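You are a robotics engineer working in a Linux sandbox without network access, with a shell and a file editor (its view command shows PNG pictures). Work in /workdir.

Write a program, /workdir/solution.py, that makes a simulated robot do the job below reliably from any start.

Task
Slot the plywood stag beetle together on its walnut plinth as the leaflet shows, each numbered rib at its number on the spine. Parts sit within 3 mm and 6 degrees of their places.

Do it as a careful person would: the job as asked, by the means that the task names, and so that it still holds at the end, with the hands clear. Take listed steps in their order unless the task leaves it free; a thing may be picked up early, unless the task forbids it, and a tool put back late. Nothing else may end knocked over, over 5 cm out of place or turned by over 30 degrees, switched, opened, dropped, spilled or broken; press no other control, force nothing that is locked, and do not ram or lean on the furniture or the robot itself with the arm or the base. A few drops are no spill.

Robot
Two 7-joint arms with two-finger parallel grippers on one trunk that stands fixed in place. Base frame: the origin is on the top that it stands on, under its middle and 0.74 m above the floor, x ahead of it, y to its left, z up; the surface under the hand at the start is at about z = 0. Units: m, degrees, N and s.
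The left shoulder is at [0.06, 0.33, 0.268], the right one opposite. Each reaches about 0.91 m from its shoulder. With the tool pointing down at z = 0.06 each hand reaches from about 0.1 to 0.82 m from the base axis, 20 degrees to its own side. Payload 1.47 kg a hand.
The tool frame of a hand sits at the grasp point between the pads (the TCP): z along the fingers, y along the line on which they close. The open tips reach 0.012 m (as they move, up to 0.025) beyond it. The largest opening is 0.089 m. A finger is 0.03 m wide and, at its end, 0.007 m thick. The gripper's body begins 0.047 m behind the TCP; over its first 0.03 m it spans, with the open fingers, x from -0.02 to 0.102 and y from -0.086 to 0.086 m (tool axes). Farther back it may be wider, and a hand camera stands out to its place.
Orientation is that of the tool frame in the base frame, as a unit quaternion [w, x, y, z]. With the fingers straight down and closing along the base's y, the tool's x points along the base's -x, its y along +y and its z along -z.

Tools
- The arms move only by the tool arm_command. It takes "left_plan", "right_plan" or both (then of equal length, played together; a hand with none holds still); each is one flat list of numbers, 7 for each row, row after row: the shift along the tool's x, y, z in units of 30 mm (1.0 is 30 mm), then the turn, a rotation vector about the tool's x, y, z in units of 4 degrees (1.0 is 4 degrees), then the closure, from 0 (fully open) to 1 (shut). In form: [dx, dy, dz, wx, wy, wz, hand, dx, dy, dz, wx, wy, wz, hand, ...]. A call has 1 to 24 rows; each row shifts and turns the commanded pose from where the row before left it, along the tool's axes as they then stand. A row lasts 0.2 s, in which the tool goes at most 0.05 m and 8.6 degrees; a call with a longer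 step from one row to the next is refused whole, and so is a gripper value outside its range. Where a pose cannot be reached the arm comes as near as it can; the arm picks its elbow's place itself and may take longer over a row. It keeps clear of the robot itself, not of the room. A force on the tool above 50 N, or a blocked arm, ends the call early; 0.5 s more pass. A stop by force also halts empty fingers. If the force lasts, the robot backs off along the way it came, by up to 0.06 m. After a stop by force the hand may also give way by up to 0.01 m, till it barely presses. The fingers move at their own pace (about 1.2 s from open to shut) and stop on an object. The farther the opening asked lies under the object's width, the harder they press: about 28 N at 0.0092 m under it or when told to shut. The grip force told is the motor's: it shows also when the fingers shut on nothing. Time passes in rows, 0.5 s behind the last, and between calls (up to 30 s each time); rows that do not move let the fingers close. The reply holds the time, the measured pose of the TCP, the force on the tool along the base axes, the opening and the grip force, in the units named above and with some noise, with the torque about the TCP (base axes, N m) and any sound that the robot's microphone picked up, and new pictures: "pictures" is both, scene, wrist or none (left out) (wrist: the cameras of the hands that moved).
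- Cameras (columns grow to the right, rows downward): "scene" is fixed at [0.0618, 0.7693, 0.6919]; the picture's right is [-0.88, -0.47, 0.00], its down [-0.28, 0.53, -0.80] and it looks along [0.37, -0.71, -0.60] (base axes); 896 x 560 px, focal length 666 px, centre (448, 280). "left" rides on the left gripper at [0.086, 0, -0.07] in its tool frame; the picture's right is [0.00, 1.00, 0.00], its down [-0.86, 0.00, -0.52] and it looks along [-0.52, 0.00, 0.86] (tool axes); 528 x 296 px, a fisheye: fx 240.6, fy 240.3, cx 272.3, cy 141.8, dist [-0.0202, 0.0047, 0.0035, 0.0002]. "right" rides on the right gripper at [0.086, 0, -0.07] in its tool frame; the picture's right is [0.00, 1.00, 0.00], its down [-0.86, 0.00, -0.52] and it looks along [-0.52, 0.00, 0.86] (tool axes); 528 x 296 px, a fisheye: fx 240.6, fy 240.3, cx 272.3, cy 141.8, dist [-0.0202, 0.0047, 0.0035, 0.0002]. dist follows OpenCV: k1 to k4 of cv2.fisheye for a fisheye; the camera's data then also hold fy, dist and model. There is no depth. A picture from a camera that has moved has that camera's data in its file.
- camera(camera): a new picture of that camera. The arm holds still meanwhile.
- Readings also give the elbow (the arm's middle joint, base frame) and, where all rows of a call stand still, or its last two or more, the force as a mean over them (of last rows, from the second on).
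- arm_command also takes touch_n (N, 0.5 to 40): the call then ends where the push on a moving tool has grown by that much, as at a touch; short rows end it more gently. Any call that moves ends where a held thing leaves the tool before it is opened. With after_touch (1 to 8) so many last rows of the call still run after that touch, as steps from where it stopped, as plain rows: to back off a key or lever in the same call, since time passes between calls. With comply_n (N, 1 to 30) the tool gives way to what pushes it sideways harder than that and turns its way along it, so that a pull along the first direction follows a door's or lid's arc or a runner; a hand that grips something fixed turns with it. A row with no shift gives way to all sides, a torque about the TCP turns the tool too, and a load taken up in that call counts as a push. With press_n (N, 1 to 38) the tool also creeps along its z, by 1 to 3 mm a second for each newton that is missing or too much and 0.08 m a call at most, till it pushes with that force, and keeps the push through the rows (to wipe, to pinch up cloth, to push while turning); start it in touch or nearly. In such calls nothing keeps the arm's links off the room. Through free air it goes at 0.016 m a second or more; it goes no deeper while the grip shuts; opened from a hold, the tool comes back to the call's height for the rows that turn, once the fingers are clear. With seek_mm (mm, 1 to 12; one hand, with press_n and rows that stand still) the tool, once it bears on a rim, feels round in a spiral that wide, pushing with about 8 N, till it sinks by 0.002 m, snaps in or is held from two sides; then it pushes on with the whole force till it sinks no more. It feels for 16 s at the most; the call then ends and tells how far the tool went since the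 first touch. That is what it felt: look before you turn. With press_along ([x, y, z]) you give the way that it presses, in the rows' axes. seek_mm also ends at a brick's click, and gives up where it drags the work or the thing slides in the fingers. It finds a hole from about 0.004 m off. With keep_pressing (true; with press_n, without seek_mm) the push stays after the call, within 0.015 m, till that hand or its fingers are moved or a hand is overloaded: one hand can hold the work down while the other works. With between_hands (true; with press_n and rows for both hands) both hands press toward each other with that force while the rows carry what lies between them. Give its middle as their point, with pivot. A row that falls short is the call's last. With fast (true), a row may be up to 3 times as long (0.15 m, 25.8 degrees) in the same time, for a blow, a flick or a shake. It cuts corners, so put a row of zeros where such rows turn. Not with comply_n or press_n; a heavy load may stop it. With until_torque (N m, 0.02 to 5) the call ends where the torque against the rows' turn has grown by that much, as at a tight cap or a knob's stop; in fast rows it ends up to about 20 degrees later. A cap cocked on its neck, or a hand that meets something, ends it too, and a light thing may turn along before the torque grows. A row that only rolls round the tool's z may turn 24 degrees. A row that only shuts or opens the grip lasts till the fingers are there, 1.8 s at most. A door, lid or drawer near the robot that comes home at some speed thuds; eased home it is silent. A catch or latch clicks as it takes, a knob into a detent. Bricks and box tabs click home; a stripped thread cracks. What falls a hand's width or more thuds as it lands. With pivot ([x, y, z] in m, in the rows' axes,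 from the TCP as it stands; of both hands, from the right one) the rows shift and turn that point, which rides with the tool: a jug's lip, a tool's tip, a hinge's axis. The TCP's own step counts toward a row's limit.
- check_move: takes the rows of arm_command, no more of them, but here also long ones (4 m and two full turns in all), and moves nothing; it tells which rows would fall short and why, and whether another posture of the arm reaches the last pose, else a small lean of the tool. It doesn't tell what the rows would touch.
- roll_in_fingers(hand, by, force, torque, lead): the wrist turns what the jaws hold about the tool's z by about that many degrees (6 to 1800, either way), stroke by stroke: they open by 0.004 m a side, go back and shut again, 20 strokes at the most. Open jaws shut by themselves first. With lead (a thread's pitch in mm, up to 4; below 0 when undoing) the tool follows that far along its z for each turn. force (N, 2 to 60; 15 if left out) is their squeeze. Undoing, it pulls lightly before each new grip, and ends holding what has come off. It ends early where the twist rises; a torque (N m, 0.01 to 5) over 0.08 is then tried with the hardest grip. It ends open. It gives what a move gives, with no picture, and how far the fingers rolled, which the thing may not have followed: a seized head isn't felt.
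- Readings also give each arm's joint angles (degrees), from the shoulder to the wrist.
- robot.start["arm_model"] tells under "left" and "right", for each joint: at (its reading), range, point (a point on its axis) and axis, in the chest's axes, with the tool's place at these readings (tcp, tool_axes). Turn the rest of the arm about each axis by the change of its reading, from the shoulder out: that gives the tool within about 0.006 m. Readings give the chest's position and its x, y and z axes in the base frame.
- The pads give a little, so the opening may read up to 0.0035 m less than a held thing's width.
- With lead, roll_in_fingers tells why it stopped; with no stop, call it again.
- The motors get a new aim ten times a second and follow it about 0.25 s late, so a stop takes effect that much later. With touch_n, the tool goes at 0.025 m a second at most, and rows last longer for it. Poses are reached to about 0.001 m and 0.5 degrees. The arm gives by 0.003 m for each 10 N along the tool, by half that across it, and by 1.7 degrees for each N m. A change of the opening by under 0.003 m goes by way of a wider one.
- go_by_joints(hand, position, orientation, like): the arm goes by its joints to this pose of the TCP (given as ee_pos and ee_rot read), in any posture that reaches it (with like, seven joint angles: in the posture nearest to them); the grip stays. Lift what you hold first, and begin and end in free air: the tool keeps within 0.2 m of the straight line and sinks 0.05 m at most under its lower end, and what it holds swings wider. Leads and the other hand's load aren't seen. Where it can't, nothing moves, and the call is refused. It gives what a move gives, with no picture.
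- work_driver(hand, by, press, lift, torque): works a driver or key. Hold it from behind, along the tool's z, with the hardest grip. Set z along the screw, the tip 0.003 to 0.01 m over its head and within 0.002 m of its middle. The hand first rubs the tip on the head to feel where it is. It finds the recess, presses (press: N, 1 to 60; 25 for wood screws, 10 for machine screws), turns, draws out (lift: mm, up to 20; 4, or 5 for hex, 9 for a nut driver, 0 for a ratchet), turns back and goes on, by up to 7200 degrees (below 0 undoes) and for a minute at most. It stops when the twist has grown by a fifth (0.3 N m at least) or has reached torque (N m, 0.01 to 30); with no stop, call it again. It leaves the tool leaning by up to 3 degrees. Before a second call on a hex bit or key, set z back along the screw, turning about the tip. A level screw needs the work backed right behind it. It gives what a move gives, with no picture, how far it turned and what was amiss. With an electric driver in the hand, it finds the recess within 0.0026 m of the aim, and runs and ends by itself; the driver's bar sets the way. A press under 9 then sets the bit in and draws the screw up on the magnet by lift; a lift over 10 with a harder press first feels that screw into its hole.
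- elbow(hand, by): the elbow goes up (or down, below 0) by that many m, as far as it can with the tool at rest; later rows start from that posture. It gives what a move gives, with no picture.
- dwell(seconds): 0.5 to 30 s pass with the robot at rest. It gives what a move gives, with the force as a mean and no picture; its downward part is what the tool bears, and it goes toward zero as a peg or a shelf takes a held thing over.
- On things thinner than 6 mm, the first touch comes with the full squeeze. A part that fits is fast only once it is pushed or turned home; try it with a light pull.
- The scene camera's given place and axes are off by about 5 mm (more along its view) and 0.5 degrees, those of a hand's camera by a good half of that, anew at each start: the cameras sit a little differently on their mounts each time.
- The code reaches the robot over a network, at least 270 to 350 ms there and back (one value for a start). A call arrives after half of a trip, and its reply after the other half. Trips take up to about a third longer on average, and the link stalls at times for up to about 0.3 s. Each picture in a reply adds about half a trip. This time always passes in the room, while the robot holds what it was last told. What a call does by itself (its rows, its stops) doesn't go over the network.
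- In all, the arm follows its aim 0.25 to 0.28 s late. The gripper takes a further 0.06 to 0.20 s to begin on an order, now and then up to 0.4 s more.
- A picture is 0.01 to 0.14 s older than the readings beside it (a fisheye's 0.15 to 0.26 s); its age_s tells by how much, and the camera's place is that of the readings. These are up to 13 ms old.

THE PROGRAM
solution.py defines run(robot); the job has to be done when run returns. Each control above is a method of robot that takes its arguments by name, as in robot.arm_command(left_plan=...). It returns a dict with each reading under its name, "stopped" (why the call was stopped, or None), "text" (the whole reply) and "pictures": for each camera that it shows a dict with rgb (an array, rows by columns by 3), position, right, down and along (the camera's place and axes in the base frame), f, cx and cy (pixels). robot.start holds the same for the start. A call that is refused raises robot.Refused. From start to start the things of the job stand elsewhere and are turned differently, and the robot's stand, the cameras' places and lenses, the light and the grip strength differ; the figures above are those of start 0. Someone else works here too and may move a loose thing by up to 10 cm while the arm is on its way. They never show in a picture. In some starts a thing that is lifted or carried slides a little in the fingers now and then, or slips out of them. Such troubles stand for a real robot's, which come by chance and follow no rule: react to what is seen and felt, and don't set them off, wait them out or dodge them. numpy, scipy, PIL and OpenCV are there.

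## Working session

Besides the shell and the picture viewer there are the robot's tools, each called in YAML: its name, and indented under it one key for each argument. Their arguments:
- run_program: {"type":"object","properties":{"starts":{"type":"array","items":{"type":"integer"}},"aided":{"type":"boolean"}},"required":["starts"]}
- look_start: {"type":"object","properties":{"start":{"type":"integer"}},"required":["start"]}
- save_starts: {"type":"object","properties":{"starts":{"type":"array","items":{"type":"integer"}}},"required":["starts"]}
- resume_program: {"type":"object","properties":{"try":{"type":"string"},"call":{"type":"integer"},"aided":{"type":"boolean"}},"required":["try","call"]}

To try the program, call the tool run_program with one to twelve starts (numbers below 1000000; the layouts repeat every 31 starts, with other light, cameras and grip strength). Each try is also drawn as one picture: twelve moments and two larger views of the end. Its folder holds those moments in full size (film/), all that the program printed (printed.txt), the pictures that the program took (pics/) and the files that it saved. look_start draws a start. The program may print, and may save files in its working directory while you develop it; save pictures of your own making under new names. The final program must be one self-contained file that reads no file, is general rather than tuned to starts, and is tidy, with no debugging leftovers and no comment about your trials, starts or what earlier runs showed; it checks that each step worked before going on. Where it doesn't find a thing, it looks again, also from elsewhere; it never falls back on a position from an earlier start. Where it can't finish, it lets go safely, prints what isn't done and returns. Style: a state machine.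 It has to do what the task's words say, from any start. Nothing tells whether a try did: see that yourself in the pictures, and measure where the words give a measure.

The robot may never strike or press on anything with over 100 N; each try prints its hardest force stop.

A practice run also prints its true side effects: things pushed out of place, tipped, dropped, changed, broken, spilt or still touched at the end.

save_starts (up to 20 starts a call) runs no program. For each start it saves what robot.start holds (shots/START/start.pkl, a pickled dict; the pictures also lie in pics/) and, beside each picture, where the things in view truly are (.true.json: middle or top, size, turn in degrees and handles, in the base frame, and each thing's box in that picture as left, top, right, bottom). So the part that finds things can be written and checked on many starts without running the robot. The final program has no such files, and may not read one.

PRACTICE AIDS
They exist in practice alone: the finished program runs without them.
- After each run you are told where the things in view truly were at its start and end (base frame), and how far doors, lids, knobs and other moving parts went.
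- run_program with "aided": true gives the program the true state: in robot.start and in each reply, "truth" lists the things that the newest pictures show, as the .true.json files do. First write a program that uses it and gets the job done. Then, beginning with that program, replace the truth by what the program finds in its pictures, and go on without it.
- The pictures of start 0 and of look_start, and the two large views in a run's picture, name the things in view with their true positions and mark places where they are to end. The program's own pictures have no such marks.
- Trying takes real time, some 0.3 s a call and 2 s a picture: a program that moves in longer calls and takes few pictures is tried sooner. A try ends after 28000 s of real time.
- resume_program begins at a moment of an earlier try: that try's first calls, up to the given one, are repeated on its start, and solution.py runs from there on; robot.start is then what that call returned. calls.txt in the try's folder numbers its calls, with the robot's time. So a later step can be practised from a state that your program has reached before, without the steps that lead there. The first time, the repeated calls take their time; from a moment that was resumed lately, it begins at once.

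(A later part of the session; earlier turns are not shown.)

```bash
cd /workdir && cat src/a_head.py src/b_shapes.py src/c_kit.py
```

```text
"""Slots the plywood stag beetle together on its plinth, in the leaflet's order.

Every thing is found by fitting its known shape to the hand cameras' pictures. Each part is picked,
checked in the fingers, pressed home under force control and looked at again before the next one.
Lengths are millimetres, angles degrees, poses 4x4 matrices in the base frame.
"""
import math
from collections import namedtuple
from functools import lru_cache

import cv2
import numpy as np
from scipy.spatial.transform import Rotation


# ---------------------------------------------------------------- poses

def shift(x=0.0, y=0.0, z=0.0):
    pose = np.eye(4)
    pose[:3, 3] = x, y, z
    return pose


def turn(x=0.0, y=0.0, z=0.0):
    """The pose of a rotation vector."""
    pose = np.eye(4)
    pose[:3, :3] = cv2.Rodrigues(np.radians([x, y, z]))[0]
    return pose


def inverse(pose):
    return np.linalg.inv(pose)


def apply(pose, points):
    return np.asarray(points, float) @ pose[:3, :3].T + pose[:3, 3]


def rotation_vector(pose):
    return Rotation.from_matrix(pose[:3, :3]).as_rotvec(degrees=True)


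def separation(a, b):
    """Distance and angle between two poses."""
    between = inverse(a) @ b
    return np.linalg.norm(between[:3, 3]), np.linalg.norm(rotation_vector(between))


def heading(pose):
    return math.degrees(math.atan2(pose[1, 0], pose[0, 0]))


def unit(vectors):
    return vectors / (np.linalg.norm(vectors, axis=-1, keepdims=True) + 1e-12)


def wrap(angle):
    return (angle + 180) % 360 - 180


DOWN = turn(y=180)
FEET = (60, 330), (60, -330)   # where the arms stand


# ---------------------------------------------------------------- solids

TABLE, PLY, BURNT, WALNUT = (140, 148, 152), (215, 175, 118), (52, 32, 18), (120, 75, 55)
RED, DARK_RED, BLACK, GREY = (115, 28, 14), (62, 20, 10), (36, 27, 18), (60, 50, 46)
YELLOW, PAPER, UNKNOWN = (190, 135, 15), (190, 182, 168), (235, 235, 235)
SHADED_PLY = (170, 130, 72)


class Prism:
    """Closed loops (an outline and its holes) in the xy plane of a frame, extruded along its z."""

    def __init__(self, loops, thickness, frame, face, rim, spacing=3.0):
        self.loops = [np.array(loop, float) for loop in loops]
        self.half, self.frame, self.face, self.rim = thickness / 2, frame, face, rim
        self.start = np.vstack(self.loops)
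        self.side = np.vstack([np.roll(loop, -1, 0) - loop for loop in self.loops])
        self.low = np.r_[self.start.min(0), -self.half]
        self.high = np.r_[self.start.max(0), self.half]
        self.spacing = spacing

    def edges(self):
        """Points along the edges of both faces, with the edges' directions."""
        points, tangents = [], []
        for start, side in zip(self.start, self.side):
            length = np.linalg.norm(side)
            count = max(round(length / self.spacing), int(length > 1.5))
            for k in range(count):
                for w in (-self.half, self.half):
                    points.append((*(start + side * (k + 0.5) / count), w))
                    tangents.append((*side / length, 0))
        return apply(self.frame, points), np.array(tangents) @ self.frame[:3, :3].T

    def cast(self, origin, rays):
        """For rays in the prism's frame: which of them hit, how far away, and whether on a face."""
        with np.errstate(divide="ignore", invalid="ignore"):
            a, b = (self.low - 0.01 - origin) / rays, (self.high + 0.01 - origin) / rays
            enter, leave = np.maximum(np.minimum(a, b).max(1), 0), np.maximum(a, b).min(1)
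            index = np.flatnonzero(enter < leave)
            flat, enter, leave = rays[index, :2], enter[index], leave[index]
            offset = self.start - origin[:2]
            cross = flat @ (self.side[:, ::-1] * (1, -1)).T
            along = flat @ (offset[:, ::-1] * (-1, 1)).T / cross
            depth = (offset[:, 0] * self.side[:, 1] - offset[:, 1] * self.side[:, 0]) / cross
        crossing = (along >= 0) & (along < 1) & (depth > enter[:, None])
        on_face = crossing.sum(1) % 2 == 1
        depth = np.where(on_face, enter, np.where(crossing, depth, np.inf).min(1))
        hit = depth < leave
        return index[hit], depth[hit], on_face[hit]


class Ball:
    """A sphere that can stand among a thing's prisms."""

    def __init__(self, radius, frame, colour):
        self.radius, self.frame, self.face, self.rim = radius, frame, colour, colour
        self.low, self.high = np.full(3, -radius), np.full(3, radius)

    def edges(self):
        return apply(self.frame, [(0, 0, self.radius)]), self.frame[None, :3, 0]

    def cast(self, origin, rays):
        square = (rays @ origin) ** 2 - origin @ origin + self.radius ** 2
        index = np.flatnonzero(square > 0)
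        return index, -rays[index] @ origin - np.sqrt(square[index]), index >= 0


class Thing:
    """A rigid body of prisms, placed relative to what carries it (None: the table)."""

    tint = np.eye(3)   # the mix of colours in which its edges are sought

    def __init__(self, name, prisms):
        self.name, self.prisms = name, prisms
        self.parent, self.local = None, None
        self.points, self.tangents = (np.vstack(column) for column in zip(*(p.edges() for p in prisms)))
        self.low, self.high = self.points.min(0), self.points.max(0)
        self.middle = (self.low + self.high) / 2
        self.radius = np.linalg.norm(self.high - self.middle) + 1

    @property
    def pose(self):
        return self.local if self.parent is None else self.parent.pose @ self.local

    @property
    def known(self):
        return self.local is not None and (self.parent is None or self.parent.known)

    @property
    def centre(self):
        return apply(self.pose, self.middle)

    def contour(self, viewer):
        """Points, with directions, where a viewer at this place in the thing's frame may see an edge."""
        return self.points, self.tangents

    def attach(self, parent, pose):
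        self.parent = parent
        self.local = pose if parent is None else inverse(parent.pose) @ pose


def rectangle(x, y, length, width, radius=0.0):
    corners = []
    for quarter, (sx, sy) in enumerate(((1, 1), (-1, 1), (-1, -1), (1, -1))):
        for angle in np.radians(90 * quarter + np.linspace(0, 90, 4 if radius else 1)):
            corners.append((x + sx * (length / 2 - radius) + radius * math.cos(angle),
                            y + sy * (width / 2 - radius) + radius * math.sin(angle)))
    return corners


def circle(x, y, radius):
    angles = np.linspace(0, 2 * math.pi, int(4 * radius), endpoint=False)
    return np.c_[x + radius * np.cos(angles), y + radius * np.sin(angles)]


def dome(width, height, base):
    angles = np.radians(np.linspace(180, 0, 21))
    return np.c_[width / 2 * np.cos(angles), base + (height - base) * np.sin(angles)]


def mirrored(half):
    """A line symmetric about x = 0, from its half at positive x."""
    return [(-x, y) for x, y in half[::-1]] + list(half)


def notched(line, notches):
    """Cuts slots, each (x, floor), into a line that runs toward positive x."""
    line = np.array(line, float)
    for x, floor in notches:
        a, b = x - 3.15, x + 3.15
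        rim_a, rim_b = np.interp((a, b), *line.T)
        slot = (a, rim_a), (a, floor), (b, floor), (b, rim_b)
        line = np.vstack([line[line[:, 0] < a], slot, line[line[:, 0] > b]])
    return line


def upright(bottom, top, face, rim):
    """A standing sheet of plywood between two lines: x along it, y through it, z up."""
    return [Prism([np.vstack([bottom, np.array(top)[::-1]])], 6, turn(x=90), face, rim)]


def lying(loops, low, high, face, rim, spacing=3.0):
    return Prism(loops, high - low, shift(z=(low + high) / 2), face, rim, spacing)


def tip_reach(gap):
    """How far the finger tips reach beyond the TCP at an opening."""
    return math.sqrt(55 ** 2 - (gap / 2 - 9) ** 2) - 30


@lru_cache(None)
def hand_boxes(gap):
    """The hand as boxes (low corner, high corner) in the tool frame, at an opening."""
    inner, tip = gap / 2, tip_reach(gap)
    finger = [((-16, inner, tip - 7), (16, inner + 7, tip)),
              ((-16, inner, tip - 38), (16, inner + 11, tip - 7)),
              ((-19, inner, tip - 53), (19, inner + 22, tip - 38)),
              ((-20, inner / 2, -80), (20, min(inner + 49, 86), tip - 53))]
    other = [((low[0], -high[1], low[2]), (high[0], -low[1], high[2])) for low, high in finger]
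    body = [((-20, -45, -77), (20, 45, -47)), ((-38, -52, -160), (38, 52, -77)),
            ((-60, -25, -120), (-38, 25, -85)), ((38, -16, -150), (106, 16, -72))]
    return np.array(finger + other + body, float)


# ---------------------------------------------------------------- the kit

Grasp = namedtuple("Grasp", "tool width cost")   # the tool's pose in the part's frame

SPINE = shift(5, 0, 46)   # the spine's place on the plinth
ACROSS = turn(z=90)
RACK_FLOOR = 6

# name: place along the plinth, foot from the middle, place in the rack
ARCHES = {"wide": (-72, 52, (63, 98)), "medium": (-6, 46, (-63, 102)), "narrow": (65, 40, (63, 58))}
# number: place along the spine, width, height, depth of the slot, place in the rack
RIBS = {1: (-110, 44, 32, 13, (-63, -68)), 2: (-88, 68, 40, 17, (63, -62)),
        3: (-66, 84, 47, 20, (-63, 0)), 4: (-44, 94, 51, 22, (-63, 68)),
        5: (-22, 100, 53, 24, (63, 18)), 6: (0, 88, 51, 22, (-63, 34)),
        7: (26, 78, 44, 19, (63, -22)), 8: (48, 62, 40, 17, (-63, -34))}


class Part(Thing):
    """A piece of the model: its seat in a rack, its place on a base, how far it slides in, how it may be held."""

    def __init__(self, name, prisms, rack, seat, base, place, stroke, grasps, symmetry=180):
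        super().__init__(name, prisms)
        self.parent, self.local = rack, seat
        self.base, self.place, self.stroke, self.grasps = base, place, stroke, grasps
        self.turns = [turn(z=angle) for angle in range(0, 360, symmetry)]
        self.rests = [np.eye(4)]

    @property
    def goal(self):
        return self.base.pose @ self.place


def grasp(x, z, lean=0, cost=0.0, width=6, frame=np.eye(4)):
    """A grasp from above with the middle of the finger tips at (x, z), leaning toward positive x."""
    tool = frame @ shift(x, 0, z) @ turn(y=lean) @ DOWN @ shift(z=-tip_reach(width))
    return Grasp(tool, width, cost + abs(lean) / 10)


def beside_slot(z):
    """Grasps that leave the middle of a cross piece free for the spine."""
    return [grasp(side * (21 - lean / 15), z + lean / 5, side * lean) for side in (1, -1) for lean in (0, 15, 30)]


def make_plinth():
    holes = [rectangle(x, side * foot, 6.3, 10.3) for x, foot, _ in ARCHES.values() for side in (1, -1)]
    holes.append(rectangle(-5, -63, 40.3, 6.3))
    return Thing("plinth", [lying([rectangle(0, 0, 228, 154, 8)], 0, 12, BLACK, BLACK, 10),
                            lying([rectangle(0, 0, 220, 146, 8), *holes], 12, 24, WALNUT, BURNT, 6)])


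def make_rack(name, holes):
    """Its slots, blurred by shadows, are drawn but not used as edges."""
    outline = rectangle(0, 0, 260, 250, 10)
    rack = Thing(name, [lying([outline], 0, 16, PLY, BURNT, 6)])
    rack.prisms = [lying([outline, *holes], 0, 16, PLY, BURNT)]
    return rack


def make_leaflet():
    """The board that leans back from its foot, which runs along y."""
    return Thing("leaflet", [Prism([rectangle(152, 0, 304, 424)], 3, turn(y=-61), PAPER, PAPER, 12)])


def make_arch(name, rack, plinth):
    x, foot, seat = ARCHES[name]
    under = [(16, 34), (16, 41.5), (foot - 11.5, 49), (foot - 5, 19), (foot - 5, 0), (foot + 5, 0)]
    over = [(16, 58), (16, 50.5), (foot - 11, 58.7), (foot - 4.7, 56), (foot + 5, 17.5)]
    top = mirrored([(3.15, 46), (3.15, 58), *over])
    return Part(name + " leg arch", upright(mirrored(under), top, BLACK, BLACK), rack, shift(*seat, RACK_FLOOR),
                plinth, shift(x, 0, 12) @ ACROSS, 12, [grasp(0, 37, lean) for lean in (0, 15, -15, 30, -30)])


def make_spine(rack, plinth):
    bottom = [(-127, 28), (-113, 11), (-91, 0), (91, 0), (126, 33)]
    top = [(-122, 41), (-114, 47), (-107, 52), (-92, 57), (-85, 60), (-70, 64.5), (-63, 67), (-48, 69.5),
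           (-41, 71), (-26, 72.5), (-19, 72.5), (-4, 71), (4, 70), (12, 65), (16, 63), (30, 63), (44, 61),
           (51, 58), (58, 56), (62, 46), (81.9, 46), (82, 66), (110, 66), (110.1, 46), (126, 46)]
    bottom = notched(bottom, [(x - SPINE[0, 3], 12) for x, _, _ in ARCHES.values()])
    top = notched(top, [(x, 26 + depth) for x, _, _, depth, _ in RIBS.values()] + [(72, 34), (96, 59)])
    return Part("spine", upright(bottom, top, SHADED_PLY, BURNT), rack, shift(2, 100, RACK_FLOOR),
                plinth, SPINE, 24, [grasp(-8, 44, lean) for lean in (0, 15, -15)], 360)


def make_rib(number, rack, spine):
    x, width, height, depth, seat = RIBS[number]
    bottom = notched([(-width / 2, 0), (width / 2, 0)], [(0, depth)])
    top = notched(dome(width, height, 3.5), [(-20, 21), (20, 21)] if 2 <= number <= 5 else [])
    colours = (RED, DARK_RED) if number <= 6 else (BLACK, BLACK)
    return Part(f"rib {number}", upright(bottom, top, *colours), rack, shift(*seat, RACK_FLOOR),
                spine, shift(x, 0, 26) @ ACROSS, height - 4, beside_slot(max(height - 27, 14.5)))


def make_neck(spine):
    bottom = notched(mirrored([(14, 0), (24, 12)]), [(0, 12)])
    return Part("neck", upright(bottom, mirrored([(24, 24)]), SHADED_PLY, BURNT), None, None,
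                spine, shift(72, 0, 22) @ ACROSS, 24, beside_slot(9))


def make_rail(side, rack, spine):
    bottom = notched([(-45, 0), (45, 0)], [(x, 6) for x in (-33, -11, 11, 33)])
    grasps = [grasp(x, 33, lean) for x in (-11, 11) for lean in (0, 1.4 * x, 2.7 * x)]
    return Part(f"{'left' if side > 0 else 'right'} wing rail", upright(bottom, dome(90, 40, 7), SHADED_PLY, BURNT),
                rack, shift(-62 * side, 55, RACK_FLOOR), spine, shift(-55, 20 * side, 41), 34, grasps)


def make_head(rack, spine):
    half = [(-32, 19), (-29.5, 24.5), (-24, 27), (27, 27), (32, 25.5), (35, 22), (52, 29), (74, 25.5), (88, 11),
            (88, 5), (81, 5), (70.5, 18), (66.5, 18.5), (63.5, 11.5), (60, 11.5), (55, 20.5), (52, 20.5), (36, 13)]
    outline = half + [(x, -y) for x, y in half[::-1]]
    holes = [rectangle(0, 0, 28.3, 6.3), circle(24, 15, 2.7), circle(24, -15, 2.7)]
    return Part("head", [lying([outline, *holes], 0, 6, GREY, BLACK)], rack, shift(-58, -72, 26),
                spine, shift(96, 0, 46), 20, [grasp(12, -3, lean, width=54) for lean in (0, 15, -15)], 360)


class Eye(Part):
    """A domed bead on a stem."""

    tint = np.outer((0.7, 0, -0.7), (1, 1, 1))

    def __init__(self, side, head):
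        solids = [lying([circle(0, 0, 2.5)], 0, 5, YELLOW, YELLOW), lying([circle(0, 0, 6.5)], 5, 13.5, YELLOW, YELLOW),
                  Ball(6.5, shift(z=13.5), YELLOW)]
        grasps = [grasp(x, 8, lean, abs(x) / 8, 13) for x in (0, 8) for lean in (0, 20)]
        super().__init__(f"{'left' if side > 0 else 'right'} eye", solids, None, None,
                         head, shift(24, 15 * side, 1), 5, grasps, 30)

    def contour(self, viewer):
        sight = unit(viewer - (0, 0, 13.5))
        side = unit(np.cross((0, 0, 1), sight))
        normals = circle(0, 0, 6.5) / 6.5 @ (side, np.cross(sight, side))
        normals = normals[normals[:, 2] > 0]
        flanks = [sign * radius * side + (0, 0, z) for sign in (1, -1)
                  for radius, heights in ((2.5, (1, 2.5, 4)), (6.5, (6, 7.5, 9, 10.5, 12))) for z in heights]
        rims = self.points[:, 2] < 6
        return (np.vstack([6.5 * normals + (0, 0, 13.5), flanks, self.points[rims]]),
                np.vstack([np.cross(sight, normals), [(0, 0, 1)] * len(flanks), self.tangents[rims]]))


def make_plate(rack, plinth):
    prisms = upright(mirrored([(20, 0), (20, 12), (38, 12)]), mirrored([(38, 32)]), SHADED_PLY, BURNT)
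    grasps = [grasp(x, 17, lean, width=76, frame=turn(z=-90)) for x, lean in ((8, 10), (4, 20))]
    return Part("title plate", prisms, rack, shift(-62, 10, RACK_FLOOR), plinth, shift(-5, -63, 12), 12, grasps, 360)


def make_feeler(rack, spine):
    under = [(13, 0), (13, 4), (29.5, 8), (41, 23), (45, 25), (46.5, 29)]
    over = [(13, 14), (13, 10.3), (26, 13.4), (36.4, 27), (37, 32), (41.5, 33.8), (45, 32)]
    prisms = upright(notched(mirrored(under), [(0, 7)]), mirrored(over), BLACK, BLACK)
    grasps = [grasp(side * 38, 14.5 + lean / 4, side * lean) for side in (1, -1) for lean in (0, 15, 30)]
    return Part("feeler", prisms, rack, shift(63, -102, RACK_FLOOR), spine, shift(96, 0, 52) @ ACROSS, 12, grasps)


class Kit:
    """All that stands on the table; the parts are listed in the leaflet's order."""

    def __init__(self):
        slots = [(*seat, 2 * foot + 10) for _, foot, seat in ARCHES.values()]
        slots += [(*seat, width) for _, width, _, _, seat in RIBS.values()] + [(63, -102, 64), (-63, -102, 48)]
        ribs = make_rack("rack of the ribs", [rectangle(x, y, length + 0.6, 6.4) for x, y, length in slots])
        slots = (-3, 100, 214), (62, 55, 90), (-62, 55, 90), (-62, 10, 40), (50, 5, 5), (95, 5, 5)
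        rest = make_rack("rack of the spine", [rectangle(x, y, length + 0.6, 6.4) for x, y, length in slots])
        self.plinth, self.racks, self.leaflet = make_plinth(), [ribs, rest], make_leaflet()
        self.spine = spine = make_spine(rest, self.plinth)
        self.neck, self.head = make_neck(spine), make_head(rest, spine)
        self.eyes = [Eye(1, self.head), Eye(-1, self.head)]
        self.parts = [*(make_arch(name, ribs, self.plinth) for name in ARCHES), spine,
                      *(make_rib(number, ribs, spine) for number in RIBS), self.neck,
                      make_rail(1, rest, spine), make_rail(-1, rest, spine), self.head, *self.eyes,
                      make_plate(rest, self.plinth), make_feeler(ribs, spine)]

    def things(self):
        return [thing for thing in (self.plinth, *self.racks, self.leaflet, *self.parts) if thing.known]

    def resting(self):
        """The things that no hand holds."""
        return [thing for thing in self.things() if thing.parent is None or isinstance(thing.parent, Thing)]

    def on(self, carrier):
        return [part for part in self.parts if part.parent is carrier and part.known]

    def stack(self, thing):
        """A thing and all that it carries."""
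        return [thing, *(carried for part in self.on(thing) for carried in self.stack(part))]
```

```bash
cd /workdir && cat src/d_vision.py src/e_survey.py src/f_reach.py
```

```text
# ---------------------------------------------------------------- cameras and model fitting

CAMERA_MOUNT = shift(86, 0, -70) @ turn(y=-31.1) @ turn(z=90)
LENS_ANGLE = 1.06   # radians from the axis within which the fisheye shows a picture
POSTS = [(shift(*foot), Thing("post", [lying([rectangle(0, 0, width, width, width / 2.1)], 0, height, None, None, 30)]))
         for foot, width, height in ((FEET[0], 126, 340), (FEET[1], 126, 340), ((0, 0), 120, 20), ((0, 0), 70, 700))]


@lru_cache(None)
def hand_shape(gap):
    """The hand, a little enlarged, as something that hides things from a camera."""
    return Thing("hand", [lying([rectangle(*(low + high)[:2] / 2, *(high - low)[:2] + (4, 1))],
                                low[2], high[2] + 2, None, None) for low, high in hand_boxes(gap)[:-1]])


class View:
    """A hand camera's picture, with where both hands were when it was taken."""

    def __init__(self, arm, picture, hands):
        self.arm, self.tool, self.hands = arm, arm.pose, hands
        self.image = picture["rgb"].astype(np.float32)
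        self.focal = np.array([picture["f"], picture["fy"]])
        self.centre = np.array([picture["cx"], picture["cy"]])
        self.distortion = np.r_[picture["dist"][::-1], 1]

    @property
    def pose(self):
        return self.tool @ self.arm.camera.local

    def project(self, points):
        seen = apply(inverse(self.pose), points)
        radius = np.hypot(seen[..., 0], seen[..., 1]) + 1e-9
        angle = np.minimum(np.arctan2(radius, seen[..., 2]), 1.5)
        scale = angle * np.polyval(self.distortion, angle ** 2) / radius
        return seen[..., :2] * scale[..., None] * self.focal + self.centre

    def rays(self, pixels):
        flat = (pixels - self.centre) / self.focal
        bent = np.linalg.norm(flat, axis=-1, keepdims=True) + 1e-9
        angle = bent
        for _ in range(3):
            angle = bent / np.polyval(self.distortion, angle ** 2)
        return np.concatenate([flat / bent * np.sin(angle), np.cos(angle)], -1) @ self.pose[:3, :3].T

    def shows(self, pixels, margin=3, widest=LENS_ANGLE):
        """Which pixels lie in the lens's circle and above the gripper's body."""
        angle = np.linalg.norm((pixels - self.centre) / self.focal, axis=-1)
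        last = np.array(self.image.shape[1::-1]) - (1, 24) - margin
        return (angle < widest) & (pixels > margin).all(-1) & (pixels < last).all(-1)

    def colours(self, pixels):
        pixels = pixels.astype(np.float32)
        return cv2.remap(self.image, pixels[..., 0], pixels[..., 1], cv2.INTER_CUBIC, borderMode=cv2.BORDER_REPLICATE)

    def render(self, pixels, things):
        """What the pixels should show: distance and colour (NaN on the robot, UNKNOWN off the table)."""
        origin, rays = self.pose[:3, 3], self.rays(pixels.reshape(-1, 2))
        depth = np.full(len(rays), np.inf)
        colour = np.where(rays[:, 2:] < -0.3, TABLE, UNKNOWN).astype(float)
        robot = [(tool, hand_shape(round(gap))) for tool, gap in self.hands] + POSTS
        for pose, thing in [(thing.pose, thing) for thing in things] + robot:
            toward = apply(pose, thing.middle) - origin
            near = np.flatnonzero(toward @ toward - np.maximum(rays @ toward, 0) ** 2 < thing.radius ** 2)
            for prism in thing.prisms if len(near) else ():
                into = inverse(pose @ prism.frame)
                index, distance, on_face = prism.cast(apply(into, origin), rays[near] @ into[:3, :3].T)
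                nearer = distance < depth[near[index]]
                index = near[index[nearer]]
                depth[index] = distance[nearer]
                colour[index] = np.where(on_face[nearer, None], prism.face, prism.rim) if prism.face else np.nan
        return depth.reshape(pixels.shape[:-1]), colour.reshape(*pixels.shape[:-1], 3)


class Edges:
    """A thing's visible edge points in one view, each with how well the picture matches across the edge."""

    STEP, SPAN = 0.5, 6   # a profile has 2 * SPAN + 1 samples, STEP pixels apart

    def __init__(self, view, thing, things, reach):
        self.view, self.thing = view, thing
        contour, tangents = thing.contour(apply(inverse(thing.pose), view.pose[:3, 3]))
        points = apply(thing.pose, contour)
        pixels = view.project(points)
        along = view.project(points + tangents @ thing.pose[:3, :3].T) - pixels
        distance = np.linalg.norm(points - view.pose[:3, 3], axis=1)
        keep = np.flatnonzero(view.shows(pixels, 5) & (np.linalg.norm(along, axis=1) * distance > 60))
        keep = keep[view.render(pixels[keep], things)[0] > distance[keep] - 0.7]
        normals = unit(along[keep])[:, ::-1] * (1, -1)
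        expected = view.render(self.across(pixels[keep], normals, 4 * self.SPAN + 1.5, self.STEP / 4), things)[1]
        unknown = (expected[..., 2] == UNKNOWN[2]).any(1)
        middle = expected.shape[1] // 2
        contrast = np.linalg.norm(expected[:, middle + 1] - expected[:, middle - 2], axis=1)
        usable = (contrast > 35) & ~np.isnan(expected).any((1, 2))
        keep = keep[usable]
        self.points, self.pixels, self.normals = contour[keep], pixels[keep], normals[usable]
        self.reach = round(reach / self.STEP)
        self.scores = np.zeros((0, 2 * self.reach + 1))
        if len(keep):
            expected = expected[usable].reshape(len(keep), -1, 4, 3).mean(2)
            seen = view.colours(self.across(self.pixels, self.normals, self.SPAN + self.reach, self.STEP))
            self.scores = self.correlate(expected @ thing.tint, seen @ thing.tint, unknown[usable])

    @staticmethod
    def across(pixels, normals, count, step):
        return pixels[:, None] + normals[:, None] * (np.arange(-count, count + 0.1) * step)[:, None]

    @staticmethod
    def correlate(expected, seen, unknown):
        """Normalised correlation of the colour slopes; against an unknown background, of either sign."""
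        pattern = np.diff(cv2.GaussianBlur(expected, (9, 1), 1.5, borderType=cv2.BORDER_REPLICATE), axis=1)
        pattern[unknown] = pattern[unknown].mean(2, keepdims=True)
        strength = np.sqrt((pattern ** 2).sum((1, 2)))[:, None]
        windows = np.lib.stride_tricks.sliding_window_view(np.diff(seen, axis=1), pattern.shape[1], axis=1)
        channels = np.einsum("nsck,nkc->nsc", windows, pattern)
        product = np.where(unknown[:, None], np.sqrt(3 * (channels ** 2).sum(2)), channels.sum(2))
        floor = np.where(unknown[:, None], 6, 3 + 0.12 * strength)
        return product / strength / np.sqrt((windows ** 2).sum((2, 3)) + floor ** 2)

    def offsets(self):
        """How far the edges have moved across themselves since the profiles were taken, in pixels."""
        return ((self.view.project(apply(self.thing.pose, self.points)) - self.pixels) * self.normals).sum(1)


class Fit:
    """Moves the free things (or cameras) until the edges of the watched things match the views.

    free maps each to its uncertainty: shifts along and turns about axes through its middle, which are
    the table's if it rests on the table and else its own.
    """

    def __init__(self, views, things, watched, free):
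        self.views, self.things, self.watched = views, things, watched
        self.origins = {body: body.local for body in free}
        self.sigma = np.concatenate(list(free.values())).astype(float)
        self.axes = np.flatnonzero(self.sigma)
        self.value = np.zeros(len(self.axes))   # in units of the uncertainty
        self.agreement = {}

    def place(self, value):
        twists = np.zeros(len(self.sigma))
        twists[self.axes] = value * self.sigma[self.axes]
        for (body, origin), twist in zip(self.origins.items(), twists.reshape(-1, 6)):
            frame = origin @ shift(*body.middle)
            frame = shift(*frame[:3, 3]) if body.parent is None else frame
            body.local = frame @ shift(*twist[:3]) @ turn(*twist[3:]) @ inverse(frame) @ origin

    def undo(self):
        self.place(0 * self.value)

    def run(self, reaches=(6, 2)):
        for number, reach in enumerate(reaches):
            edges = [Edges(view, thing, self.things, reach) for view in self.views for thing in self.watched]
            scores = np.vstack([e.scores for e in edges])
            owners = np.repeat([self.watched.index(e.thing) for e in edges], [len(e.scores) for e in edges])
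            slopes = np.zeros((len(scores), len(self.axes)))
            for axis, nudge in enumerate(0.01 * np.eye(len(self.axes))):
                self.place(self.value + nudge)
                slopes[:, axis] = np.concatenate([e.offsets() for e in edges]) / 0.01
            step = self.search(scores, slopes) if number == 0 and reach > 2 else 0 * self.value
            step, matched = self.polish(scores, slopes, step)
            self.value = self.value + step
            self.place(self.value)
            self.agreement = {thing: matched[owners == k] for k, thing in enumerate(self.watched)}
        return self

    def search(self, scores, slopes):
        """The step with the best total score, by ever finer random sampling."""
        random, best = np.random.default_rng(0), 0 * self.value
        rows = np.arange(0, len(scores), 1 + len(scores) // 400)
        if not len(rows):
            return best
        for spread, blur in ((1.2, 2.5), (0.5, 1.5), (0.2, 1), (0.07, 0.5)):
            merit = cv2.GaussianBlur(np.clip(scores[rows], 0, 1) ** 2, (13, 1), blur)
            merit = np.pad(merit, ((0, 0), (1, 1)), constant_values=0.05)
            trials = np.vstack([best, best + spread * random.standard_normal((1500, len(best)))])
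            columns = np.rint(trials @ slopes[rows].T / Edges.STEP).astype(int) + merit.shape[1] // 2
            total = merit[np.arange(len(rows)), np.clip(columns, 0, merit.shape[1] - 1)].mean(1)
            best = trials[np.argmax(total - 0.003 * ((trials + self.value) ** 2).sum(1))]
        return best

    def polish(self, scores, slopes, step):
        """Robust least squares on the nearest peaks of the scores; also tells which edges then match."""
        before, peak, after = scores[:, :-2], scores[:, 1:-1], scores[:, 2:]
        columns = np.arange(peak.shape[1]) - peak.shape[1] // 2
        places = (columns + 0.5 * (after - before) / np.maximum(2 * peak - before - after, 1e-6)) * Edges.STEP
        places = np.where((peak > before) & (peak >= after) & (peak > 0.5), places, 99)
        rows = np.arange(len(scores))
        for tolerance in (1.5, 1.0, 0.6, 0.5, 0.5):
            misses = places - (slopes @ step)[:, None]
            nearest = np.abs(misses).argmin(1)
            miss = misses[rows, nearest]
            weight = peak[rows, nearest] ** 2 / (1 + (miss / tolerance) ** 2) ** 2 * (np.abs(miss) < 3)
            normal = slopes.T @ (weight[:, None] * slopes) + np.eye(len(step))
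            step = step + np.linalg.solve(normal, slopes.T @ (weight * miss) - self.value - step)
        return step, np.abs(miss) < 1

    def support(self, *things):
        """The share of these things' expected edges that the views really show."""
        matched = np.concatenate([self.agreement[thing] for thing in things or self.watched])
        return matched.sum() / (len(matched) + 2)

    def evidence(self):
        """The edges that show, less a penalty for those that should and do not."""
        matched = np.concatenate(list(self.agreement.values()))
        return matched.sum() - 1.5 * (~matched).sum()


# ---------------------------------------------------------------- finding things without a guess

CELL = 4
GRID = np.stack(np.meshgrid(np.arange(-200, 690, CELL), np.arange(-800, 840, CELL), indexing="ij"), -1).astype(float)


def tones(view):
    """Per pixel, as logarithms relative to the table: lightness, red over green, green over blue."""
    log = np.log(cv2.GaussianBlur(view.image, (3, 3), 0.7) + 6)
    tone = np.dstack([log[..., 1], log[..., 0] - log[..., 1], log[..., 1] - log[..., 2]])
    pixels = view.project(np.insert(GRID[75:180:3, 85:325:3], 2, 0, -1))
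    column, row = pixels[view.shows(pixels)].astype(int).T
    table = tone[row, column]
    table = table[(table[:, 0] > 4.1) & (table[:, 1] + table[:, 2] < 0.12)]
    return np.moveaxis(tone - (np.median(table, axis=0) if len(table) else (5, -0.05, -0.03)), -1, 0)


def is_ply(light, red, yellow):
    return (red + yellow > 0.35) & (light > -0.15)


def is_walnut(light, red, yellow):
    return (red + yellow > 0.3) & (light < -0.15) & (light > -1.5) & (red > 0.22) & (red < 0.85)


def is_paper(light, red, yellow):
    return (red + yellow > 0.08) & (red < 0.4) & (light > -0.1)


def is_yellow(light, red, yellow):
    return (yellow > 0.6) & (light > -0.6) & (red < 0.7)


def is_wood(light, red, yellow):
    return (red + yellow > 0.3) & (light > -1.7) & (red < 0.75)


def is_red(light, red, yellow):
    return red > 0.6


def is_black(light, red, yellow):
    return light < -0.65


LOOKS_LIKE = {YELLOW: is_yellow, SHADED_PLY: is_wood, RED: is_red, BLACK: is_black, GREY: is_black}


class Chart:
    """Views laid over a plan of the table, leaving out the hands and the things already known."""

    def __init__(self, views, things):
        self.views, self.layers = views, {}
        self.clear = [self.background(view, things) for view in views]

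    @staticmethod
    def background(view, things):
        height, width = view.image.shape[:2]
        pixels = np.stack(np.meshgrid(np.arange(0.5, width, 2), np.arange(0.5, height, 2)), -1)
        clear = view.shows(pixels, 3, 1.0) & np.isinf(view.render(pixels, things)[0])
        return cv2.erode(cv2.resize(clear.astype(np.uint8), (width, height)), np.ones((5, 5))) > 0

    def shares(self, kind, points, unseen=0.0):
        """For an array of rows of points, the share of the views that show this kind of colour there.

        Near views count most.
        """
        votes, counts = 0.01 * unseen, 0.01
        if kind not in self.layers:
            self.layers[kind] = [np.dstack([kind(*tones(view)) & clear, clear]).astype(np.float32)
                                 for view, clear in zip(self.views, self.clear)]
        for view, layers in zip(self.views, self.layers[kind]):
            layers = cv2.remap(layers, view.project(points).astype(np.float32), None, cv2.INTER_LINEAR)
            weight = (430 / np.linalg.norm(points - view.pose[:3, 3], axis=-1)) ** 4
            votes, counts = votes + weight * layers[..., 0], counts + weight * layers[..., 1]
        return votes / counts

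    def plan(self, kind, height, unseen=0.0):
        return self.shares(kind, np.insert(GRID, 2, height, -1), unseen)

    def covered(self, kind, part, pose):
        """How much of a part at this pose has a colour that nothing known explains."""
        return self.shares(kind, apply(pose, 0.8 * part.points + 0.2 * part.middle)[None]).mean()

    @staticmethod
    def peaks(score, apart, count):
        for _ in range(count):
            cell = np.unravel_index(score.argmax(), score.shape)
            if score[cell] > 0.02:
                yield cell
            score = np.where(np.linalg.norm(GRID - GRID[cell], axis=-1) < apart, 0, score)

    def rectangles(self, kind, thing, count):
        """The poses at which the top of a slab stands out best."""
        plan, angles, scores = self.plan(kind, thing.high[2], 0.3), range(-90, 90, 5), []
        offsets = CELL * np.stack(np.mgrid[-52:53, -52:53], -1)
        for angle in angles:
            outside = (np.abs(offsets @ about_z(angle)[:2, :2]) - thing.high[:2]).max(-1)
            zones = outside < 0, (outside < 0) & (outside > -20), (outside > 0) & (outside < 20)
            kernel = sum(weight * zone / zone.sum() for weight, zone in zip((0.5, 0.5, -0.7), zones))
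            scores.append(cv2.filter2D(plan, -1, kernel, borderType=cv2.BORDER_CONSTANT))
        best = np.argmax(scores, axis=0)
        return [shift(*GRID[cell]) @ turn(z=angles[best[cell]]) for cell in self.peaks(np.max(scores, 0), 150, count)]

    def leaflet_foot(self):
        """The middle of the line behind which paper begins."""
        plan = self.plan(is_paper, 0) * (GRID[..., 0] > 400) * (np.abs(GRID[..., 1]) < 560)
        kernel = np.outer([-1] * 5 + [0] + [1] * 5, np.ones(434 // CELL))
        return [shift(*GRID[cell]) for cell in self.peaks(cv2.filter2D(plan, -1, kernel), 60, 3)]

    def spots(self, kind, part, count):
        """Places where a lone patch of about the part's size shows, the plainest first."""
        plan, radius = self.plan(kind, 10), part.high[0] / CELL
        score = cv2.GaussianBlur(plan, (0, 0), 1 + radius / 3) - 2.5 * cv2.GaussianBlur(plan, (0, 0), 6 + radius)
        score[np.linalg.norm(GRID, axis=-1) < MAST_RADIUS] = 0
        return [GRID[cell] for cell in self.peaks(score, 12 + part.high[0], count)]

# ---------------------------------------------------------------- reach and clearance

UPPER_ARM, FOREARM, WRIST = np.array([52.5, 0, 293]), np.array([-77.5, 0, 342.5]), np.array([-76, 0, 246.8])
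JOINT_RANGE = np.array([(-175, 175), (-116, 118), (-175, 175), (-3, 179), (-175, 175), (-95, 178), (-175, 175)])
FARTHEST = 690   # nothing of the robot goes farther ahead than this
MAST_RADIUS = 75
# balls (x, y, z, radius) that cover the hand, in the tool frame; the fingers' depend on the opening
HAND_BALLS = [(0, 0, -165, 45), (-8, 0, -105, 58), (0, 0, -65, 45), (92, 0, -82, 22), (60, 0, -125, 15)]


def spin(angles, i, j):
    """Rotation matrices that turn axis i toward axis j."""
    angles = np.radians(angles)
    matrix = np.zeros(np.shape(angles) + (3, 3))
    matrix[..., 3 - i - j, 3 - i - j] = 1
    matrix[..., i, i] = matrix[..., j, j] = np.cos(angles)
    matrix[..., j, i], matrix[..., i, j] = np.sin(angles), -np.sin(angles)
    return matrix


def about_z(angles):
    return spin(angles, 0, 1)


def about_y(angles):
    return spin(angles, 2, 0)


def box_distance(points, low, high):
    """Signed distance of points from a box."""
    outside = np.maximum(low - points, points - high)
    return np.linalg.norm(np.maximum(outside, 0), axis=-1) + np.minimum(outside.max(-1), 0)


def distance_to(things, points):
    """Distance of points from the table and from the boxes around the things."""
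    distances = [box_distance(apply(inverse(thing.pose @ prism.frame), points), prism.low, prism.high)
                 for thing in things for prism in thing.prisms]
    return np.min([points[..., 2], *distances], axis=0)


def ball_gap(a, b):
    """The least distance between two sets of balls."""
    a, b = a.reshape(-1, 1, 4), b.reshape(1, -1, 4)
    return (np.linalg.norm(a[..., :3] - b[..., :3], axis=-1) - a[..., 3] - b[..., 3]).min()


def hand_clearance(tool, gap, things):
    """How near the hand comes to the things as it sinks straight down to a pose."""
    boxes = hand_boxes(round(gap))
    corners = np.array([(x[0], y[1], z[2]) for box in boxes for x in box for y in box for z in box])
    clearance = distance_to([t for t in things if not isinstance(t, Part)], apply(tool, corners)).min()
    points = np.vstack([apply(thing.pose, thing.points) for thing in things])
    points = points[np.linalg.norm(points[:, :2] - tool[:2, 3], axis=1) < 170]
    points = np.vstack([points - (0, 0, rise) for rise in (0, 10, 25, 45)])
    points = points[points[:, 2] > apply(tool, corners)[:, 2].min() - 10]
    distances = box_distance(apply(inverse(tool), points)[:, None], boxes[:, 0], boxes[:, 1])
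    return min(clearance, distances.min(initial=10))


class Linkage:
    """The kinematics of one arm; side is 1 for the left and -1 for the right."""

    def __init__(self, side):
        self.shoulder = np.array([60, 330 * side, 268])
        self.signs = np.array([-side, 1, -side, 1, -side, 1, -side])

    def balls(self, joints, hand):
        """Balls that cover the arm in these postures, hand (given in the tool frame) last."""
        q = np.atleast_2d(joints) * self.signs
        upper = about_z(q[:, 0]) @ about_y(q[:, 1]) @ about_z(q[:, 2])
        fore = upper @ about_y(q[:, 3])
        last = fore @ about_z(q[:, 4]) @ about_y(q[:, 5])
        elbow = self.shoulder + upper @ UPPER_ARM
        wrist = elbow + fore @ FOREARM
        links = [(self.shoulder + 0 * elbow, about_z(q[:, 0]), [(0, 0, z, 60) for z in (-240, -180, -120, -60)]),
                 (self.shoulder + 0 * elbow, upper, [(0, 0, 0, 100), (0, 0, 90, 95), (10, 0, 190, 70), (52, 0, 293, 95)]),
                 (elbow, fore, [(-60, 0, 70, 85), (-77, 0, 160, 55), (-77, 0, 250, 65), (-77, 0, 342, 70)]),
                 (wrist, last, [(-76, 0, 20, 55)]),
                 (wrist + last @ WRIST, last @ about_z(q[:, 6] + 180), hand)]
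        radii = np.concatenate([np.array(balls)[:, 3] for _, _, balls in links])
        centres = np.hstack([origin[:, None] + np.array(balls)[:, :3] @ axes.transpose(0, 2, 1)
                             for origin, axes, balls in links])
        return np.dstack([centres, np.broadcast_to(radii, centres.shape[:2])])

    def solutions(self, tool):
        """All postures that reach a pose well within the joints' ranges, for each degree of the last joint."""
        q7 = np.arange(-170.0, 171)
        last = tool[:3, :3] @ about_z(-q7 - 180)
        back = np.einsum("nji,nj->ni", last, self.shoulder - tool[:3, 3] + last @ WRIST)
        a, b = np.linalg.norm(UPPER_ARM), np.linalg.norm(FOREARM)
        found = []
        with np.errstate(invalid="ignore"):
            q4 = np.degrees(np.arccos(((back ** 2).sum(1) - a * a - b * b) / (2 * a * b))
                            + math.atan2(*UPPER_ARM[::2]) - math.atan2(*FOREARM[::2]))
            seen = -(about_y(-q4) @ UPPER_ARM + FOREARM)
            for branch in (1, -1):
                q6 = np.degrees(branch * np.arccos(seen[:, 2] / np.hypot(back[:, 0], back[:, 2]))
                                - np.arctan2(back[:, 0], back[:, 2]))
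                turned = np.einsum("nij,nj->ni", about_y(q6), back)
                q5 = np.degrees(np.arctan2(0, seen[:, 0]) - np.arctan2(turned[:, 1], turned[:, 0]))
                upper = last @ about_y(-q6) @ about_z(-q5) @ about_y(-q4)
                for s in (1, -1):
                    first = np.degrees([np.arctan2(s * upper[:, 1, 2], s * upper[:, 0, 2]), s * np.arccos(upper[:, 2, 2]),
                                        np.arctan2(s * upper[:, 2, 1], -s * upper[:, 2, 0])])
                    found.append(np.c_[first.T, q4, wrap(q5), wrap(q6), q7] * self.signs)
            found = np.vstack(found)
            return found[((found > JOINT_RANGE[:, 0] + 4) & (found < JOINT_RANGE[:, 1] - 4)).all(1)]

    def nearest(self, tool, joints):
        found = self.solutions(tool)
        return found[((found - joints) ** 2).sum(1).argmin()] if len(found) else None

    def best(self, tool):
        """The most natural posture (elbow up, far from the joints' ends) and how awkward it is."""
        found = self.solutions(tool)
        found = found[(np.abs(found[:, [0, 2, 4]]) < (130, 45, 115)).all(1)]
        if not len(found):
            return None, np.inf
        slack = np.minimum(found - JOINT_RANGE[:, 0], JOINT_RANGE[:, 1] - found)
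        cost = (found[:, 2] / 15) ** 2 + (found[:, 4] / 120) ** 2 + (np.clip(16 - slack, 0, None) ** 2).sum(1) / 60
        return found[cost.argmin()], cost.min()
```

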